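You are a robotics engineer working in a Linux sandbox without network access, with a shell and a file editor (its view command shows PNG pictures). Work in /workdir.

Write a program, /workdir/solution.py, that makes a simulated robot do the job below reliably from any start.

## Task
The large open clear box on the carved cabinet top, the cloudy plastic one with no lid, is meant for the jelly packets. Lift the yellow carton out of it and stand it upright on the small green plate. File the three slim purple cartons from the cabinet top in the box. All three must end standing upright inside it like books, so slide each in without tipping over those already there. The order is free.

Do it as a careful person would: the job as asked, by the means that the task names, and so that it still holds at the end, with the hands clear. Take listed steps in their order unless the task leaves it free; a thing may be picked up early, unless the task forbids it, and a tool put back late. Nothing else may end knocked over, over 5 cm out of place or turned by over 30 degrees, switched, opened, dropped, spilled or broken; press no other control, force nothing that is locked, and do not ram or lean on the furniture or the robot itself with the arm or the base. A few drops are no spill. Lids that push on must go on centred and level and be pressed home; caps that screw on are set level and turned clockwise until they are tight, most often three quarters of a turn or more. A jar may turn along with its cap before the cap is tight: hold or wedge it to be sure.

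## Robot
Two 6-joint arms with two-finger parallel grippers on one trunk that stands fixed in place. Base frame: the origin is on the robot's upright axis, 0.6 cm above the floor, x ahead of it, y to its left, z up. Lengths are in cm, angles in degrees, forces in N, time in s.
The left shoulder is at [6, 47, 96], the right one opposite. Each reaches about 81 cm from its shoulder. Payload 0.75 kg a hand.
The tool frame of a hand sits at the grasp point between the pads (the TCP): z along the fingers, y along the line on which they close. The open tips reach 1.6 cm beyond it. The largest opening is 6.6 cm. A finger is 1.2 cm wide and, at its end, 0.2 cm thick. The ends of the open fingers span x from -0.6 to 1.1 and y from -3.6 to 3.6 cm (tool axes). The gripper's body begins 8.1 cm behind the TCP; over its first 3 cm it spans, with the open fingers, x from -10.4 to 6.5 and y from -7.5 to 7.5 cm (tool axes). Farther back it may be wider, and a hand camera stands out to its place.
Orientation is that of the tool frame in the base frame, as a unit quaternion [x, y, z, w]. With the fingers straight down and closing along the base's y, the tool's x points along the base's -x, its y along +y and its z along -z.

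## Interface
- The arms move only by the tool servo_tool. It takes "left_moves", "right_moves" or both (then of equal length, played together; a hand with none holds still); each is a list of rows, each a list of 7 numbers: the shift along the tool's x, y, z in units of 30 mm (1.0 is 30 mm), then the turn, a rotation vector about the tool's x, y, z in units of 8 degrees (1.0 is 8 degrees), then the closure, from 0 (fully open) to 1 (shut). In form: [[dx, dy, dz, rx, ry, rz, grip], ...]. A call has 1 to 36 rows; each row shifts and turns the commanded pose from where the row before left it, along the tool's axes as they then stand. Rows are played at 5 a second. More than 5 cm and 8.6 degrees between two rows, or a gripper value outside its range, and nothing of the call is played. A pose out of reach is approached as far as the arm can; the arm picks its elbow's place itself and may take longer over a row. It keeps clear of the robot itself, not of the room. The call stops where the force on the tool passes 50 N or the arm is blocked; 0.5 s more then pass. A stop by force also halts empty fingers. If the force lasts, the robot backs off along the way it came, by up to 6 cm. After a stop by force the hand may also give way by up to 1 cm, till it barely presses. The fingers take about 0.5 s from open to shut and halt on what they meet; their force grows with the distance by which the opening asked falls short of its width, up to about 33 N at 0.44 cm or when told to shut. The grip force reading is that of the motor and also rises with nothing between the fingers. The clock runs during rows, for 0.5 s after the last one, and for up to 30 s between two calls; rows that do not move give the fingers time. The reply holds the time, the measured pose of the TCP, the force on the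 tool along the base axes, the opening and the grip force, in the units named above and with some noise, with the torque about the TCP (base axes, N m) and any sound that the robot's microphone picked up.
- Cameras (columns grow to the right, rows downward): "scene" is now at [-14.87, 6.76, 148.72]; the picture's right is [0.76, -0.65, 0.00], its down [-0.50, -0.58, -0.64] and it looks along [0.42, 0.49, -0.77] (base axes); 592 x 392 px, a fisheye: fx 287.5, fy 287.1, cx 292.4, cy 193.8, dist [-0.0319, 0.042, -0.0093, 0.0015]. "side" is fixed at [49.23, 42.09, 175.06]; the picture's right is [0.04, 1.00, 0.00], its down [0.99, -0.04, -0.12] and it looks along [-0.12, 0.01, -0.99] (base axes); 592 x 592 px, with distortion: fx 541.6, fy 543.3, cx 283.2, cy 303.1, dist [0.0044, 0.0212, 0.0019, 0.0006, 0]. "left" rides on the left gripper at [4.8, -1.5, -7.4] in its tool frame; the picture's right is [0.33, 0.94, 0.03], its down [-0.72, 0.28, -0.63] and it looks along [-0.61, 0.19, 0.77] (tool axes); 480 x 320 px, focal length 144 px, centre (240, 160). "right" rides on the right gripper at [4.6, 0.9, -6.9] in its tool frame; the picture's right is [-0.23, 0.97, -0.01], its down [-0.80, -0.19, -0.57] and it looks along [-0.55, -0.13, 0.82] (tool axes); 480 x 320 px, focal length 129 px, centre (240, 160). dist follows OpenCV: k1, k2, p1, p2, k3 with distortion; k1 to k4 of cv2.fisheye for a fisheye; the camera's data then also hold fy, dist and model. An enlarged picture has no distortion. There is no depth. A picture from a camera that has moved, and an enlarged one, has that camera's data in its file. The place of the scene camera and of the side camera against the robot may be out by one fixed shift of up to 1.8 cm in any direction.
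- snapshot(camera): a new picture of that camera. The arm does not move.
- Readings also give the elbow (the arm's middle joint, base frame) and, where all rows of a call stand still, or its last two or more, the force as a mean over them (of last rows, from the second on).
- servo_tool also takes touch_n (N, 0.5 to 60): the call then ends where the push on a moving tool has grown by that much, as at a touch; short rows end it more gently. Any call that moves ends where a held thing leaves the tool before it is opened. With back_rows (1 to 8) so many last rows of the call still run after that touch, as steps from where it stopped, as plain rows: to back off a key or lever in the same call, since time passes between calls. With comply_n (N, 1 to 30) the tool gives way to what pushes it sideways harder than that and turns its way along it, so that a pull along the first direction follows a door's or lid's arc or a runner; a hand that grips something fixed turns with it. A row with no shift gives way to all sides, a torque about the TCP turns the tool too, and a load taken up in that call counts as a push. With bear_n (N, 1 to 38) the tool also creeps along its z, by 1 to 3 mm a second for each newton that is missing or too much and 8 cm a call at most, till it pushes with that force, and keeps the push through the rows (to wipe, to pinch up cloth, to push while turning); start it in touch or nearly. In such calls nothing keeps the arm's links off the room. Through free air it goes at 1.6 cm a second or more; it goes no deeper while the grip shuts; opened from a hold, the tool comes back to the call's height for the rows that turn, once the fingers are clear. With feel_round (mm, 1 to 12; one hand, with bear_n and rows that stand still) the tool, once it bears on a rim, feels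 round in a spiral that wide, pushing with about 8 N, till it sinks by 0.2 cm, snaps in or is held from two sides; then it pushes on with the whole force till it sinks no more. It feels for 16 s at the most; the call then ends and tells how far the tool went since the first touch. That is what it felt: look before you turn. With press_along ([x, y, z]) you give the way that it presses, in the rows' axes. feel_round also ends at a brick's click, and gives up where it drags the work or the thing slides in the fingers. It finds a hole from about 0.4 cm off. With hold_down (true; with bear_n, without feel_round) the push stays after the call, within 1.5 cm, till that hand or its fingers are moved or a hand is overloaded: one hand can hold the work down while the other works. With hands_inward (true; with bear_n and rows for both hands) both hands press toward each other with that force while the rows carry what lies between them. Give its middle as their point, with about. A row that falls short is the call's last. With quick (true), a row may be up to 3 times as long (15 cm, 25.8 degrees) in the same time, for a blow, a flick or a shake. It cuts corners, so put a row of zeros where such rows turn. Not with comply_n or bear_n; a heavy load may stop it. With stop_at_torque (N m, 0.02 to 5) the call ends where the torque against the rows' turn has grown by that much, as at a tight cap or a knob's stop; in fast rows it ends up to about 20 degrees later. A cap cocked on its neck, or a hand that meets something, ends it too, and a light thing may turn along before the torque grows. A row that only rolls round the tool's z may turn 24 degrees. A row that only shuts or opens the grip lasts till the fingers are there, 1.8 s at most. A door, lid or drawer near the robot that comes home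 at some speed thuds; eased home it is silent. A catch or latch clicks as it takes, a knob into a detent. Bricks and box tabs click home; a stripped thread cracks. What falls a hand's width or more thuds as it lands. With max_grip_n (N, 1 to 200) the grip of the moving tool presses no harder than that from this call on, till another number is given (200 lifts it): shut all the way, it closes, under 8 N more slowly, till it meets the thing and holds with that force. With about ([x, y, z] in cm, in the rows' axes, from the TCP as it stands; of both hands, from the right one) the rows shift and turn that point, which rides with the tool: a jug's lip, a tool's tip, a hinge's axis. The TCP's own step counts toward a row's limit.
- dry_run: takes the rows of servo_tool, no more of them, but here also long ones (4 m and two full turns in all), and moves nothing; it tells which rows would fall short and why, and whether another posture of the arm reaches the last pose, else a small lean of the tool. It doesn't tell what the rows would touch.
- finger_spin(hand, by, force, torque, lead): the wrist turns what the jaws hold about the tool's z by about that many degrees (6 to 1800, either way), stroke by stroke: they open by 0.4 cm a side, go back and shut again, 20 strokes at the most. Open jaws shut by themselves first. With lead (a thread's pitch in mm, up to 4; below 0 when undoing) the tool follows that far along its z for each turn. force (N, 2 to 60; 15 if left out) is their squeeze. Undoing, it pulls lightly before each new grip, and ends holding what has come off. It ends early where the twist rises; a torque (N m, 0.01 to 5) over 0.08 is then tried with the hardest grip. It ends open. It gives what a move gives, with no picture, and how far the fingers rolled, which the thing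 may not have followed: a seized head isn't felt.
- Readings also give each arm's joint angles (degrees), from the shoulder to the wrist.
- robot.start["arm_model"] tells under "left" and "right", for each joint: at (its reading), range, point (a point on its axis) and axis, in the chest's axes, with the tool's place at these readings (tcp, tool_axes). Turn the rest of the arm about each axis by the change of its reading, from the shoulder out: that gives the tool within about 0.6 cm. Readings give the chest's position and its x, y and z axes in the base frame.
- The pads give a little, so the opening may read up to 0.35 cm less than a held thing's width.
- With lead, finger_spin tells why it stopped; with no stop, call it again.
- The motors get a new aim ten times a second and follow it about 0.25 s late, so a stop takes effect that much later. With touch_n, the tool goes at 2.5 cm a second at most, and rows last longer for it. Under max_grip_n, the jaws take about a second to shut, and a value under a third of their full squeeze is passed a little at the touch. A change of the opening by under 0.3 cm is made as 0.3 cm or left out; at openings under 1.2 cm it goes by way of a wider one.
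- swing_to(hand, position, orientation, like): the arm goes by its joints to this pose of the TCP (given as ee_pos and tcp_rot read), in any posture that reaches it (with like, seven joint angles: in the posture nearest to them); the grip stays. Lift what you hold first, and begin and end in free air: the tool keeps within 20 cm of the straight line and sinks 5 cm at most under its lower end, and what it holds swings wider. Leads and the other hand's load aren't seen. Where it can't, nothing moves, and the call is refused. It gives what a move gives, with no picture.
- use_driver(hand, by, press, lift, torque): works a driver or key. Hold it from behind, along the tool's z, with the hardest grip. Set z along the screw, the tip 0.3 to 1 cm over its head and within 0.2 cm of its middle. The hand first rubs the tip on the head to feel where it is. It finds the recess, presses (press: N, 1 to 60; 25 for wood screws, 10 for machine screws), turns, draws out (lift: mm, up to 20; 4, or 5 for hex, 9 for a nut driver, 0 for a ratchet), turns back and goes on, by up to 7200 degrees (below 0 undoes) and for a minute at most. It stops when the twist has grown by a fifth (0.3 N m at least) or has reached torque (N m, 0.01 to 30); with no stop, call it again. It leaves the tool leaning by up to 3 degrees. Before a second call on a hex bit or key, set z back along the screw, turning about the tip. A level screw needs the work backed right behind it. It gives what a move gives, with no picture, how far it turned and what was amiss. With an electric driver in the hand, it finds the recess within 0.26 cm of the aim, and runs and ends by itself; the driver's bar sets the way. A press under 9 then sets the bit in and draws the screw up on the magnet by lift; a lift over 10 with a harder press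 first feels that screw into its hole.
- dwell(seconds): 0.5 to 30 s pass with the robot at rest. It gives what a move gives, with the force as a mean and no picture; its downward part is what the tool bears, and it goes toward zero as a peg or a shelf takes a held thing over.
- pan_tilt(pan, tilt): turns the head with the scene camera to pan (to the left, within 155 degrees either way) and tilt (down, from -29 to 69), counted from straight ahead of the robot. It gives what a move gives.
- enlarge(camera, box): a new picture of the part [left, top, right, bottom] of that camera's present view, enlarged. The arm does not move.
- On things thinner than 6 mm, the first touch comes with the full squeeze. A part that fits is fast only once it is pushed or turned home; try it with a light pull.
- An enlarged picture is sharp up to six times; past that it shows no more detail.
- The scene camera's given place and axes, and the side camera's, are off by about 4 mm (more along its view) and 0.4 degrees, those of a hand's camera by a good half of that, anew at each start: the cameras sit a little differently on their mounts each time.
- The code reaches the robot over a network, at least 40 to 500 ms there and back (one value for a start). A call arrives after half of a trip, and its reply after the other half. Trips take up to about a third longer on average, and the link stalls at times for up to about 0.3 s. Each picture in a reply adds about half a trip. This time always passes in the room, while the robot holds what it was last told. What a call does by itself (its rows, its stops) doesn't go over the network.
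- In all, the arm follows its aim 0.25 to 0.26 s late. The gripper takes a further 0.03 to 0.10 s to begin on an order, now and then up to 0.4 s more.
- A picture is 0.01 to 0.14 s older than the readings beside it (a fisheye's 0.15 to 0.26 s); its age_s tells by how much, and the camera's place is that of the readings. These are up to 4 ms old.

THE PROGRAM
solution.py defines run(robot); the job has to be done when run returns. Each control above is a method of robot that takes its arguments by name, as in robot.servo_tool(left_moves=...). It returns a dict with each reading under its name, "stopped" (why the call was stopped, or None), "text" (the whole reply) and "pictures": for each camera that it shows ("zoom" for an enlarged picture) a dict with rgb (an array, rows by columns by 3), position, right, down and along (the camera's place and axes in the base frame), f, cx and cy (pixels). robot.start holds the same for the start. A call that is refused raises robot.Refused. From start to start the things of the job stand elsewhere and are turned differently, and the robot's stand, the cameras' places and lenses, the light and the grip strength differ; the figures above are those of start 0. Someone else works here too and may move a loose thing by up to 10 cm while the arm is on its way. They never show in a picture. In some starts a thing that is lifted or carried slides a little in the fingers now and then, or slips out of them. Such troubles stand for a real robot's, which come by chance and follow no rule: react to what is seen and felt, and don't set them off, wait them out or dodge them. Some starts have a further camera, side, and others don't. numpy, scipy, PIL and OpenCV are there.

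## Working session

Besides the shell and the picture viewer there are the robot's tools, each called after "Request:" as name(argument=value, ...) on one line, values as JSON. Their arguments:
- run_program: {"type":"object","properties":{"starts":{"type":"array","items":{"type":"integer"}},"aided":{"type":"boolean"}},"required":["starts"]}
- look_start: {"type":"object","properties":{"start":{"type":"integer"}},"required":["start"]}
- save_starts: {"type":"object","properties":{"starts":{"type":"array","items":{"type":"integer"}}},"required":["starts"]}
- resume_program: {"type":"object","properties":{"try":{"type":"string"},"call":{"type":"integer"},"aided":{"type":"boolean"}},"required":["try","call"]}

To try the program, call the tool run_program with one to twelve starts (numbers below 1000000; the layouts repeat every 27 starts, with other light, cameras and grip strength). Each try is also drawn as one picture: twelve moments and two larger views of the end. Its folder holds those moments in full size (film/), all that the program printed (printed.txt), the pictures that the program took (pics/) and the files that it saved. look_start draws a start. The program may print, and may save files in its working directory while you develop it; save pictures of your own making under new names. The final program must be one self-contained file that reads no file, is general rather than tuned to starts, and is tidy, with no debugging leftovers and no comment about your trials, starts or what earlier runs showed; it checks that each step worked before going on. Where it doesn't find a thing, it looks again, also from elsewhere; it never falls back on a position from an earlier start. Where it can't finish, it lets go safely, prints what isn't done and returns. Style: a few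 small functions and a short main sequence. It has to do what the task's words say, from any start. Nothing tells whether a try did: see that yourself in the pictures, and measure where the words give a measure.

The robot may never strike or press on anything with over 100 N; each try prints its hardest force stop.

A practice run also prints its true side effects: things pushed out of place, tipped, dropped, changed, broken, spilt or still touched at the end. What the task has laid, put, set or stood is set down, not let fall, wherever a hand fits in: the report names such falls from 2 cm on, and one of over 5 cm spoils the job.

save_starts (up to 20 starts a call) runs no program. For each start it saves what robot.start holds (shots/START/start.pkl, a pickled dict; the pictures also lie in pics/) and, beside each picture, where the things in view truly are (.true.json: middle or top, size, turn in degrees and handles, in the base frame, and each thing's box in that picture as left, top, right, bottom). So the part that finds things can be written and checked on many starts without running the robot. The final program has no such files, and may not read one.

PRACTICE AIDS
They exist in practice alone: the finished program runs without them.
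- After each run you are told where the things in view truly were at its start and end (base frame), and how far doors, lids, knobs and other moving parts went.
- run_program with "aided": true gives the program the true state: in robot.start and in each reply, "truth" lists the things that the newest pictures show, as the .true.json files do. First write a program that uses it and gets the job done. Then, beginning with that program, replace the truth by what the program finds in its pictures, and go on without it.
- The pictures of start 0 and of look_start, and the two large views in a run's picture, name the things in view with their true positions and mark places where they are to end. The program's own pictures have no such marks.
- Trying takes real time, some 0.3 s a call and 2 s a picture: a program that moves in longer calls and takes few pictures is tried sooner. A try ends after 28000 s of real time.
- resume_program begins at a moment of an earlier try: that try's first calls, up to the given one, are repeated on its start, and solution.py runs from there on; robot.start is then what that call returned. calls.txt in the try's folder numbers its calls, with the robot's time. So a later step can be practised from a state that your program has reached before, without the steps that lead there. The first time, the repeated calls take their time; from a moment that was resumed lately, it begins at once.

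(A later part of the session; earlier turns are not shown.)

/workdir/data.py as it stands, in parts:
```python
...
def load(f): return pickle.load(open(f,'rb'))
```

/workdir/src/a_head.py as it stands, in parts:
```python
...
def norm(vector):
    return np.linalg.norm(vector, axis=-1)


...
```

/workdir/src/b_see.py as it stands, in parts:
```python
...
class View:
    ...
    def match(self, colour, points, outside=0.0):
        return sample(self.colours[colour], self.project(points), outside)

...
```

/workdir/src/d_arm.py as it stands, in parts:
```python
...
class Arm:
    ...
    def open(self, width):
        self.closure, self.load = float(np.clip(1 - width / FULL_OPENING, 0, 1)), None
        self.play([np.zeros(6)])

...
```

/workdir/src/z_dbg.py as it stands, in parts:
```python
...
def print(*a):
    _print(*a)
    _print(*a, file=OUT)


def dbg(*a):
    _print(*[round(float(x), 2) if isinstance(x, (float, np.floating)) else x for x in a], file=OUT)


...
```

Request:
run_program(starts=[21,10,1,2,3,5], aided=true)

```text
start 21: the program ran to its end; ended at 262 s after 170 calls; force stops 0; side effects: none; picture: runs/009_start21/film.png
truly, at the start (base frame, cm): dried mango box middle [56.2, 20.2, 79.8], turned -179.0 degrees; small plate middle [52.5, 50.6, 71.7], turned 63.0 degrees; jelly powder box middle [49.9, 36.4, 76.7], turned 36.0 degrees; jelly powder box middle [56.6, -21.4, 76.7], turned 19.0 degrees; jelly powder box middle [61.6, -9.1, 76.7], turned 22.0 degrees; food box middle [56.2, 20.2, 77.0], turned -89.0 degrees
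truly, at the end (base frame, cm): dried mango box middle [53.1, 50.7, 80.7], turned -171.0 degrees; small plate middle [53.1, 50.6, 71.7], turned 64.0 degrees; jelly powder box middle [56.7, 26.4, 77.1], turned 3.0 degrees; food box top [56.7, 20.0, 71.1], turned -86.0 degrees; jelly powder box middle [56.6, 20.0, 77.1], turned -176.0 degrees; jelly powder box middle [57.7, 14.1, 77.1], turned -176.0 degrees
truly, parts that move: carved cabinet left door turns from 0 (shut) to 100 (open) degrees: 0 at the start, 0 to 0 on the way, 0 at the end; carved cabinet right door turns from 0 (shut) to 100 (open) degrees: 0 at the start, 0 to 0 on the way, 0 at the end
missing [] left 0

start 10: the program ran to its end; ended at 185 s after 126 calls; force stops 0; side effects: none; picture: runs/009_start10/film.png
truly, at the start (base frame, cm): dried mango box middle [54.5, -4.7, 78.3], turned 176.0 degrees; small plate middle [58.3, 33.2, 70.4], turned -142.0 degrees; jelly powder box middle [52.2, 12.8, 75.2], turned 150.0 degrees; food box top [54.5, -4.7, 69.8], turned -94.0 degrees; jelly powder box middle [61.4, -22.7, 75.2], turned 124.0 degrees; jelly powder box middle [50.2, -24.0, 75.2], turned -178.0 degrees; food box middle [54.5, -4.7, 75.5], turned -94.0 degrees
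truly, at the end (base frame, cm): dried mango box middle [58.2, 33.0, 79.1], turned 160.0 degrees; small plate middle [58.1, 33.1, 70.4], turned -142.0 degrees; jelly powder box middle [54.4, 1.0, 75.6], turned 176.0 degrees; food box top [54.3, -5.0, 69.8], turned -93.0 degrees; jelly powder box middle [53.7, -10.5, 75.6], turned 178.0 degrees; jelly powder box middle [54.2, -5.1, 75.6], turned -172.0 degrees
truly, parts that move: carved cabinet right door turns from 0 (shut) to 100 (open) degrees: 0 at the start, 0 to 0 on the way, 0 at the end; carved cabinet left door turns from 0 (shut) to 100 (open) degrees: 0 at the start, 0 to 0 on the way, 0 at the end
missing [] left 0

start 1: the program ran to its end; ended at 246 s after 128 calls; force stops 0; side effects: none; picture: runs/009_start1/film.png
truly, at the start (base frame, cm): dried mango box middle [52.1, 0.2, 73.6], turned -174.0 degrees; small plate middle [50.9, 40.5, 66.1], turned -77.0 degrees; jelly powder box middle [56.9, 16.3, 70.7], turned 149.0 degrees; jelly powder box middle [63.7, -23.5, 70.7], turned 39.0 degrees; jelly powder box middle [58.7, -15.1, 70.7], turned -60.0 degrees; food box middle [52.1, 0.2, 71.0], turned -84.0 degrees; vase middle [58.9, -44.3, 75.2], turned 149.0 degrees; soy sauce bottle middle [70.7, -37.5, 76.0], turned -127.0 degrees
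truly, at the end (base frame, cm): dried mango box middle [51.2, 40.5, 74.4], turned 171.0 degrees; small plate middle [51.3, 40.7, 66.1], turned -77.0 degrees; jelly powder box middle [52.3, 5.2, 71.1], turned -170.0 degrees; food box top [52.1, -0.3, 65.6], turned -84.0 degrees; jelly powder box middle [52.1, -0.1, 71.1], turned -3.0 degrees; jelly powder box middle [52.7, -6.1, 71.1], turned -179.0 degrees
truly, parts that move: carved cabinet left door turns from 0 (shut) to 100 (open) degrees: 0 at the start, 0 to 0 on the way, 0 at the end; carved cabinet right door turns from 0 (shut) to 100 (open) degrees: 0 at the start, 0 to 0 on the way, 0 at the end
missing [] left 0

start 2: the program ran to its end; ended at 213 s after 128 calls; force stops 0; side effects: none; picture: runs/009_start2/film.png
truly, at the start (base frame, cm): dried mango box middle [55.2, 7.5, 76.2], turned -177.0 degrees; small plate middle [60.4, 38.9, 68.5], turned 143.0 degrees; jelly powder box middle [60.1, 23.7, 73.2], turned -126.0 degrees; jelly powder box middle [61.5, -28.1, 73.2], turned -43.0 degrees; jelly powder box middle [49.6, -9.7, 73.2], turned -34.0 degrees; food box middle [55.2, 7.5, 73.6], turned -87.0 degrees; toilet roll middle [68.4, -15.2, 72.7], turned 156.0 degrees; vase middle [60.1, -38.9, 77.9], turned -173.0 degrees
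truly, at the end (base frame, cm): dried mango box middle [60.7, 38.6, 77.0], turned 170.0 degrees; small plate middle [60.7, 38.7, 68.5], turned 145.0 degrees; jelly powder box middle [54.7, 12.5, 73.7], turned 180.0 degrees; jelly powder box middle [54.3, 1.8, 73.7], turned 2.0 degrees; jelly powder box middle [56.2, 6.1, 73.7], turned -7.0 degrees
truly, parts that move: carved cabinet right door turns from 0 (shut) to 100 (open) degrees: 0 at the start, 0 to 0 on the way, 0 at the end; carved cabinet left door turns from 0 (shut) to 100 (open) degrees: 0 at the start, 0 to 0 on the way, 0 at the end
missing [] left 0

start 3: the program ran to its end; ended at 67 s after 38 calls; force stops 1, the hardest at 50 N; side effects: dried mango box is still touched; picture: runs/009_start3/film.png
truly, at the start (base frame, cm): dried mango box middle [45.8, 47.1, 73.2], turned -140.0 degrees; small plate middle [24.5, 71.8, 65.8], turned -79.0 degrees; jelly powder box middle [32.1, 57.4, 70.3], turned 46.0 degrees; food box top [45.8, 47.1, 65.2], turned -50.0 degrees; jelly powder box middle [54.3, 32.4, 70.3], turned 48.0 degrees; jelly powder box middle [42.8, 27.3, 70.3], turned 177.0 degrees; food box middle [45.8, 47.1, 70.6], turned -50.0 degrees; plum wine bottle middle [66.3, 24.3, 76.3], turned -154.0 degrees
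truly, at the end (base frame, cm): dried mango box middle [24.9, 72.1, 74.2], turned -130.0 degrees; small plate middle [24.9, 72.1, 65.8], turned -80.0 degrees; jelly powder box middle [32.1, 57.4, 70.3], turned 46.0 degrees; jelly powder box middle [54.3, 32.4, 70.3], turned 48.0 degrees; jelly powder box middle [42.8, 27.3, 70.3], turned 177.0 degrees; brandy bottle middle [7.9, 72.4, 75.1], turned -83.0 degrees; food box middle [45.9, 47.0, 70.6], turned -50.0 degrees
TROUBLE the left arm stopped: stopped in row 2 (left hand): the force on the tool passed its limit at 50 N (the readings are from after the stop); the commanded pose is now the measured one

start 5: the program ran to its end; ended at 188 s after 119 calls; force stops 0; side effects: none; picture: runs/009_start5/film.png
truly, at the start (base frame, cm): dried mango box middle [51.8, 6.4, 84.7], turned -178.0 degrees; small plate middle [58.9, 46.0, 76.1], turned -163.0 degrees; jelly powder box middle [45.2, 27.0, 81.3], turned 89.0 degrees; jelly powder box middle [54.3, -30.0, 81.3], turned 135.0 degrees; jelly powder box middle [60.0, -17.5, 81.3], turned 14.0 degrees; food box middle [51.8, 6.4, 81.7], turned -88.0 degrees
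truly, at the end (base frame, cm): dried mango box middle [59.6, 46.1, 85.5], turned 178.0 degrees; small plate middle [59.6, 46.0, 76.1], turned -161.0 degrees; jelly powder box middle [50.9, 12.9, 81.8], turned -174.0 degrees; food box top [50.7, 6.2, 75.5], turned -83.0 degrees; jelly powder box middle [51.7, 5.8, 81.8], turned -176.0 degrees; jelly powder box middle [51.2, -0.1, 81.8], turned 9.0 degrees
truly, parts that move: carved cabinet left door turns from 0 (shut) to 100 (open) degrees: 0 at the start, 0 to 0 on the way, 0 at the end; second shower gel bottle flip lid turns from 0 (shut) to 150 (open) degrees: -0 at the start, -0 to -0 on the way, -0 at the end; carved cabinet right door turns from 0 (shut) to 100 (open) degrees: 0 at the start, 0 to 0 on the way, 0 at the end
missing [] left 0
```

```bash
cd /workdir; grep -v "^  sight" runs/009_start3/dbg.txt | grep -v SCENE | tail -22 | cut -c1-220; echo; grep -v "^  sight" runs/009_start5/dbg.txt | grep -v SCENE | awk '/TRANSFER/{n++} n==1||n==4' | cut -c1-200
```

```text
  LOOK #21 carton [45.8, 47.1, 73.2] rel [ 0.84 -0.22  3.67] yaw -0.75 tilt 0 foot [65.2, 81.3] hand [41. -0. 14.]
  mv #22 l 2 [45.28 46.76 77.59] lag [0.13 0.04 0.18] F [-6.8, 0.4, 4.5] 4.03 45.9 
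  LOOK #23 carton [46.0, 47.0, 73.2] rel [ 0.7  -0.29  3.66] yaw -0.77 tilt 0 foot [65.2, 81.3] hand [41. -0. 14.] HOLD [ 0.89 -0.    3.34] 15.39 q 0.73
  mv #24 l 8 [45.04 46.77 91.86] lag [-0.11  0.05 -0.18] F [0.0, -1.3, -11.5] 4.03 48.9 
  LOOK #25 carton [45.8, 47.3, 87.6] rel [ 0.92 -0.09  3.79] yaw -0.66 tilt 1 foot [79.4, 95.7] hand [41. -0. 14.] HOLD [ 0.9  -0.    3.33] 15.14 q 0.73
  mv #26 l 15 [23.95 70.91 82.38] lag [ 0.04 -0.81 -0.46] F [-0.3, -0.5, 4.4] 4.03 53.2 
  LOOK #27 carton [24.4, 71.4, 77.8] rel [ 0.66 -0.03  3.47] yaw -0.96 tilt 0 foot [69.8, 85.9] hand [50. -1. 14.] HOLD [ 0.83 -0.    3.22] 15.34 q 0.74
  hanging #28 [ 0.2   0.29 -0.05  1.12 -1.33 -1.04] 0.36 0.55
  HANG #28 expE [ 0.1   0.13 -0.24] 0.94 fitE [ 0.02  0.6  -0.28] -0.09 tilt fit 0.38 true 0
changed 0
  mv #29 l 2 [24.17 71.63 81.57] lag [ 0.16 -0.62 -0.27] F [-6.5, -9.9, 3.1] 4.03 55.4 
  mv #30 l 3 [23.96 71.35 79.81] lag [ 0.07 -0.7  -0.26] F [2.1, 1.9, 6.3] 4.03 56.8 
  mv #31 l 2 [23.85 71.37 78.95] lag [-0.04 -0.68 -0.42] F [-1.5, 1.6, 6.3] 4.03 57.9 
  mv #32 l 2 [24.   71.54 78.6 ] lag [ 0.11 -0.51 -0.07] F [-4.5, -0.6, 15.9] 4.04 59.1 
  mv #33 l 2 [24.16 71.74 78.09] lag [ 0.27 -0.31  0.12] F [-1.8, -0.3, 19.3] 4.04 60.2 
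  mv #34 l 2 [24.22 71.83 77.49] lag [ 0.33 -0.22  0.22] F [-2.9, -2.4, 19.1] 4.04 61.4 
  mv #35 l 2 [24.27 71.87 76.95] lag [ 0.38 -0.18  0.38] F [-1.1, 1.8, 19.0] 4.04 62.5 
  mv #36 l 2 [24.31 71.88 76.23] lag [ 0.42 -0.17  0.36] F [-3.8, -1.2, 19.7] 4.06 63.7 
  mv #37 l 2 [24.34 71.72 75.39] lag [ 0.45 -0.33  0.22] F [-2.8, -1.4, 18.2] 4.06 65.4 
  mv #38 l 2 [24.44 71.86 75.48] lag [ 0.55 -0.19  1.01] F [0.7, 2.4, 10.3] 4.06 66.5 stopped in row 2 (left hand): the force on the tool passed its limit at 50 N (the readings are from after the stop); the commanded pos
TROUBLE the left arm stopped: stopped in row 2 (left hand): the force on the tool passed its limit at 50 N (the readings are from after the stop); the commanded pose is now the measured one
cpu 15

TRANSFER yellow [52.97  6.2  91.99] 2.49 left 25.0 0.0 to [59.89 46.87 92.44] 0.0 6.4
  mv #16 l 17 [47.19  6.   98.06] lag [0.17 0.06 0.07] F [-15.4, 22.4, -5.9] 6.61 36.2 
  SIGHT #17 [53.29  7.02 93.03] 2.51 off [-1.18 -0.89 -0.08] q 1.81 E [ 1.49  0.62 -0.82] 0.51 size [11.8  4.3 18.3]
  mv #18 l 3 [48.42  6.75 96.05] lag [-0.09 -0.01  0.09] F [-18.0, 20.3, -4.4] 6.61 37.6 
  SIGHT #19 [53.25  7.01 93.12] 2.52 off [-0.88 -1.   -0.13] q 1.96 E [ 1.45  0.61 -0.73] 0.52 size [11.8  4.3 18.3]
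  mv #20 l 7 [51.67  6.88 89.34] lag [-0.15 -0.08  0.23] F [-14.8, 15.5, 0.7] 6.61 39.9 
  LOOK #21 carton [51.8, 6.4, 84.7] rel [ 0.11 -0.49  4.51] yaw -0.78 tilt 0 foot [75.5, 93.8] hand [ 3.  1. 24.]
  mv #22 l 2 [51.92  6.83 89.39] lag [ 0.1  -0.13  0.28] F [5.0, -5.8, 5.3] 4.2 42.1 
  LOOK #23 carton [51.9, 6.3, 84.7] rel [-0.04 -0.53  4.46] yaw -0.5 tilt 0 foot [75.5, 93.8] hand [ 3.  1. 24.] HOLD [1.21 0.   4.23] 24.75 q 0.99
  mv #24 l 9 [ 50.82   7.83 105.75] lag [-0.14 -0.06  0.1 ] F [8.0, -6.5, -4.7] 4.2 44.8 
  LOOK #25 carton [51.1, 7.2, 101.1] rel [ 0.25 -0.64  4.5 ] yaw -0.61 tilt 5 foot [91.5, 110.7] hand [ 3. -3. 27.] HOLD [1.19 0.   4.29] 24.67 q 1.0
  mv #26 l 17 [58.19 46.86 92.79] lag [-0.51 -0.01 -0.36] F [3.4, -0.8, 5.3] 4.2 49.0 
  LOOK #27 carton [58.3, 46.8, 87.9] rel [ 0.11 -0.06  4.26] yaw -0.17 tilt 0 foot [78.8, 97.1] hand [ 0. -1. 24.] HOLD [1.2  0.   4.23] 24.69 q 1.0
  hanging #28 [-0.56  0.45 -0.87  0.77 -0.9   0.86] 0.61 0.37
  HANG #28 expE [ 1.01 -0.01 -0.32] 0.16 fitE [ 0.51  0.51 -1.17] 1.03 tilt fit 0.08 true 0
changed 0
  mv #29 l 3 [59.44 46.45 92.  ] lag [-0.32  0.01 -0.15] F [-17.7, 1.0, -1.6] 4.2 50.5 
  mv #30 l 2 [59.23 46.35 90.79] lag [-0.35 -0.06 -0.24] F [2.9, 1.4, 3.7] 4.2 51.5 
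  mv #31 l 2 [59.26 46.35 90.34] lag [-0.32 -0.06  0.01] F [5.3, 0.9, 6.7] 4.2 52.4 
  mv #32 l 2 [59.46 46.37 90.3 ] lag [-0.12 -0.04  0.67] F [6.5, 1.2, 11.1] 4.2 53.4 
  contact [ 0.21 -0.06  1.22]
  LOOK #33 carton [59.6, 46.2, 85.5] rel [ 0.14 -0.17  4.35] yaw -0.91 tilt 1 foot [76.2, 94.8] hand [-1. -1. 25.]
  mv #34 l 2 [59.42 46.37 90.29] lag [-0.16 -0.04 -0.07] F [-3.4, 0.2, 4.3] 4.2 54.4 
  mv #35 l 1 [59.46 46.41 90.3 ] lag [-0.12 -0.   -0.06] F [2.8, 2.1, 1.2] 6.61 56.2 
  mv #36 l 8 [ 59.46  46.44 100.46] lag [-0.12  0.03  0.1 ] F [-0.1, -0.5, -10.4] 6.61 58.4 
  mv #37 l 13 [ 31.77  47.53 121.79] lag [-0.23  0.53 -0.22] F [2.3, -2.7, -9.5] 6.61 61.6 
plan [[10.2, 6.8, 6.4], [8.8, 13.2, 20.7], [9.1, 13.3, 21.4]]
TRANSFER purple [ 55.56 -31.18  85.64] 316.19 right 50.0 0.0 to [51.78  5.86 86.09] 3.33 12.19
  mv #93 r 15 [ 49.81 -25.66  91.57] lag [-0.08  0.09 -0.07] F [-10.7, -11.9, 1.3] 6.12 156.5 
  SIGHT #94 [ 54.41 -31.01  86.72] -44.47 off [-2.97 -2.91  2.62] q 1.75 E [ 0.11 -1.01 -0.88] 0.53 size [ 8.6  3.2 12.6]
  mv #95 r 3 [ 50.31 -26.75  89.94] lag [-0.05  0.3   0.14] F [-12.1, -9.0, 3.6] 6.12 158.0 
  SIGHT #96 [ 54.36 -30.92  86.75] -44.6 off [-2.71 -2.55  3.13] q 1.83 E [ 0.06 -0.92 -0.85] 0.4 size [ 8.6  3.2 12.6]
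  mv #97 r 6 [ 52.86 -29.58  84.15] lag [-0.12  0.23  0.05] F [-3.4, -1.1, 4.4] 6.12 160.1 
  LOOK #98 carton [54.3, -30.0, 81.3] rel [1.28 0.78 3.45] yaw 2.74 tilt 0 foot [75.0, 87.6] hand [-48.  -0.  46.]
  mv #99 r 2 [ 52.84 -29.62  84.02] lag [-0.14  0.19 -0.08] F [-9.2, -7.2, 3.8] 3.11 162.9 
  LOOK #100 carton [54.4, -30.0, 81.3] rel [1.33 0.9  3.58] yaw 2.78 tilt 1 foot [75.0, 87.7] hand [-48.  -0.  46.] HOLD [1.7  0.   3.06] 49.69 q 0.98
  mv #101 r 8 [ 52.87 -29.7  100.88] lag [-0.11  0.11  0.14] F [1.6, -0.5, -9.2] 3.11 165.3 
  LOOK #102 carton [54.2, -30.3, 98.3] rel [1.33 0.59 3.72] yaw 2.11 tilt 0 foot [92.0, 104.6] hand [-48.   1.  46.] HOLD [1.74 0.   3.08] 49.85 q 0.87
  mv #103 r 13 [49.33  4.63 99.76] lag [-0.21 -0.23 -0.62] F [0.8, 0.4, 3.1] 3.11 168.7 
  LOOK #104 carton [50.8, 5.3, 96.9] rel [1.51 0.59 3.44] yaw 0.76 tilt 6 foot [90.2, 103.6] hand [ 3.  4. 52.] HOLD [ 1.72 -0.    3.05] 49.89 q 0.88
  hanging #105 [-0.1   0.05 -0.1  -1.76  0.14  0.51] 0.2 0.8
  HANG #105 expE [ 0.36 -0.32 -0.49] -0.92 fitE [ 0.26 -0.36 -0.59] -0.4 tilt fit 3.28 true 6
changed 0
  mv #106 r 2 [49.65  5.23 99.08] lag [-0.2  -0.01 -0.18] F [-14.3, -26.9, -3.3] 3.11 170.3 
  mv #107 r 2 [49.59  5.11 98.4 ] lag [-0.26  0.09 -0.43] F [0.9, 3.2, 2.4] 3.11 171.2 
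  mv #108 r 4 [49.77  5.16 94.86] lag [-0.3  -0.06 -0.4 ] F [-3.4, -5.7, 2.6] 3.11 172.6 
  mv #109 r 4 [50.02  5.57 91.6 ] lag [-0.21 -0.03 -0.14] F [-14.1, -25.7, 0.8] 3.11 173.9 
  mv #110 r 4 [50.18  5.77 88.24] lag [-0.05  0.05  0.01] F [-15.5, -28.0, 1.4] 3.11 175.3 
  mv #111 r 4 [50.18  5.72 84.91] lag [0.06 0.01 0.08] F [6.7, 15.2, 7.6] 3.11 176.7 
  mv #112 r 2 [50.44  5.66 84.78] lag [ 0.32 -0.05  0.65] F [13.1, 24.9, 7.7] 3.11 177.6 
  mv #113 r 2 [50.57  5.62 84.7 ] lag [ 0.45 -0.09  1.27] F [10.7, 18.9, 10.0] 3.11 178.6 
  contact [ 0.51 -0.14  1.65]
  LOOK #114 carton [51.9, 6.1, 81.8] rel [1.35 0.41 3.4 ] yaw 0.83 tilt 2 foot [75.5, 88.2] hand [ 3.  0. 51.]
  mv #115 r 2 [50.55  5.62 84.7 ] lag [ 0.43 -0.09  0.31] F [-0.1, -5.4, 5.3] 3.11 179.6 
  mv #116 r 1 [50.33  5.52 84.43] lag [ 0.21 -0.19  0.04] F [6.0, 7.4, 4.7] 4.51 180.6 
  mv #117 r 8 [50.33  5.65 94.72] lag [ 0.21 -0.06  0.33] F [9.5, 15.0, -4.0] 4.51 182.7 
  mv #118 r 21 [ 32.   -47.23 121.82] lag [-0.   -0.23 -0.19] F [2.0, 2.2, -8.7] 4.51 187.5 
missing [] left 0
cpu 41
```

```bash
cd /workdir && cat > sm.py <<'E'
import re,sys,glob,pickle,numpy as np
def arr(s): return np.array([float(x) for x in s.replace(',',' ').split()])
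for d in sorted(sum((glob.glob(f'runs/{a}*') for a in sys.argv[1:]),[]),key=lambda d:(d[:8],int(d.split('start')[1]))):
    L=pickle.load(open(d+'/log.pkl','rb'));prev={};mv=[]
    for l in L:
        for t in l[3] or []:
            if t['name'][:5] not in('jelly','dried') and 'centre' in t:
                c=np.r_[t['centre'][:2],t['yaw']];p=prev.setdefault(t['name'],c)
                if np.hypot(*(c-p)[:2])>0.55 or abs((c-p+180)[2]%360-180)>3.5: mv.append(f"#{l[1]} {t['name'][-5:]}{(c-p).round(1).tolist()}");prev[t['name']]=c
    print('==',d[5:],*mv);cur=''
    for line in open(d+'/dbg.txt'):
        if m:=re.match(r'TRANSFER (\w+) .* (left|right) (\S+) (\S+) to.* (\S+)$',line):
            print(cur);cur=f' {m[1][0]}{m[2][0].upper()} p{float(m[3]):.0f} r{float(m[4]):.0f} c{float(m[5]):.0f}';k=0
        elif m:=re.match(r'  SIGHT #(\d+).* q (\S+)(?: E \[(.*?)\])?',line): cur+=f' S#{m[1]} q{float(m[2]):.1f}'+(f' z{arr(m[3])[2]:.1f}' if m[3] else '')
        elif m:=re.match(r'  LOOK #(\d+).*HOLD \[(.*?)\] (\S+) q (\S+)',line): cur+=f' H{arr(m[2])[2]:.1f}/{float(m[3]):.0f}'+(f'(q{m[4]})' if float(m[4])<.5 else '')
        elif m:=re.match(r'  hanging #(\d+) \[.*\] (\S+) (\S+)',line): cur+=f' hang#{m[1]} f{m[2]}/{m[3]}'
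        elif m:=re.match(r'  HANG.*tilt fit (\S+) true (\S+)',line): cur+=f' t{float(m[1]):.0f}/{m[2]}'
        elif m:=re.match(r'changed (\d+)',line): cur+=f' CH{m[1]}' if int(m[1]) else ''
        elif m:=re.match(r'  contact \[(.*?)\]',line): cur+=f' con{arr(m[1])[2]:.1f}';k=1
        elif (m:=re.match(r'  LOOK #(\d+).*tilt (\S+) foot \[(\S+),',line)) and k: cur+=f' #{m[1]} tilt{m[2]} foot{m[3]}';k=0
        elif m:=re.match(r'gauge (\S+) \[(.*?)\]',line): cur+=f' g{m[1]} {np.linalg.norm(arr(m[2])):.1f}'
        elif line.startswith('  mv'):
            if m:=re.match(r'  mv (#\d+) .*\] \S+ \S+ +(\S.*)',line): cur+=f' <{m[1]} {m[2][:110]}>'
        elif not line.startswith(('  ','SCENE','plan','cpu','missing [] left 0')): cur+=' !!'+line.strip()[:150]
    print(cur)
E
python3 sm.py 009
```

```text
Traceback (most recent call last):
  File "/workdir/sm.py", line 8, in <module>
    c=np.r_[t['centre'][:2],t['yaw']];p=prev.setdefault(t['name'],c)
                            ~^^^^^^^
KeyError: 'yaw'
```

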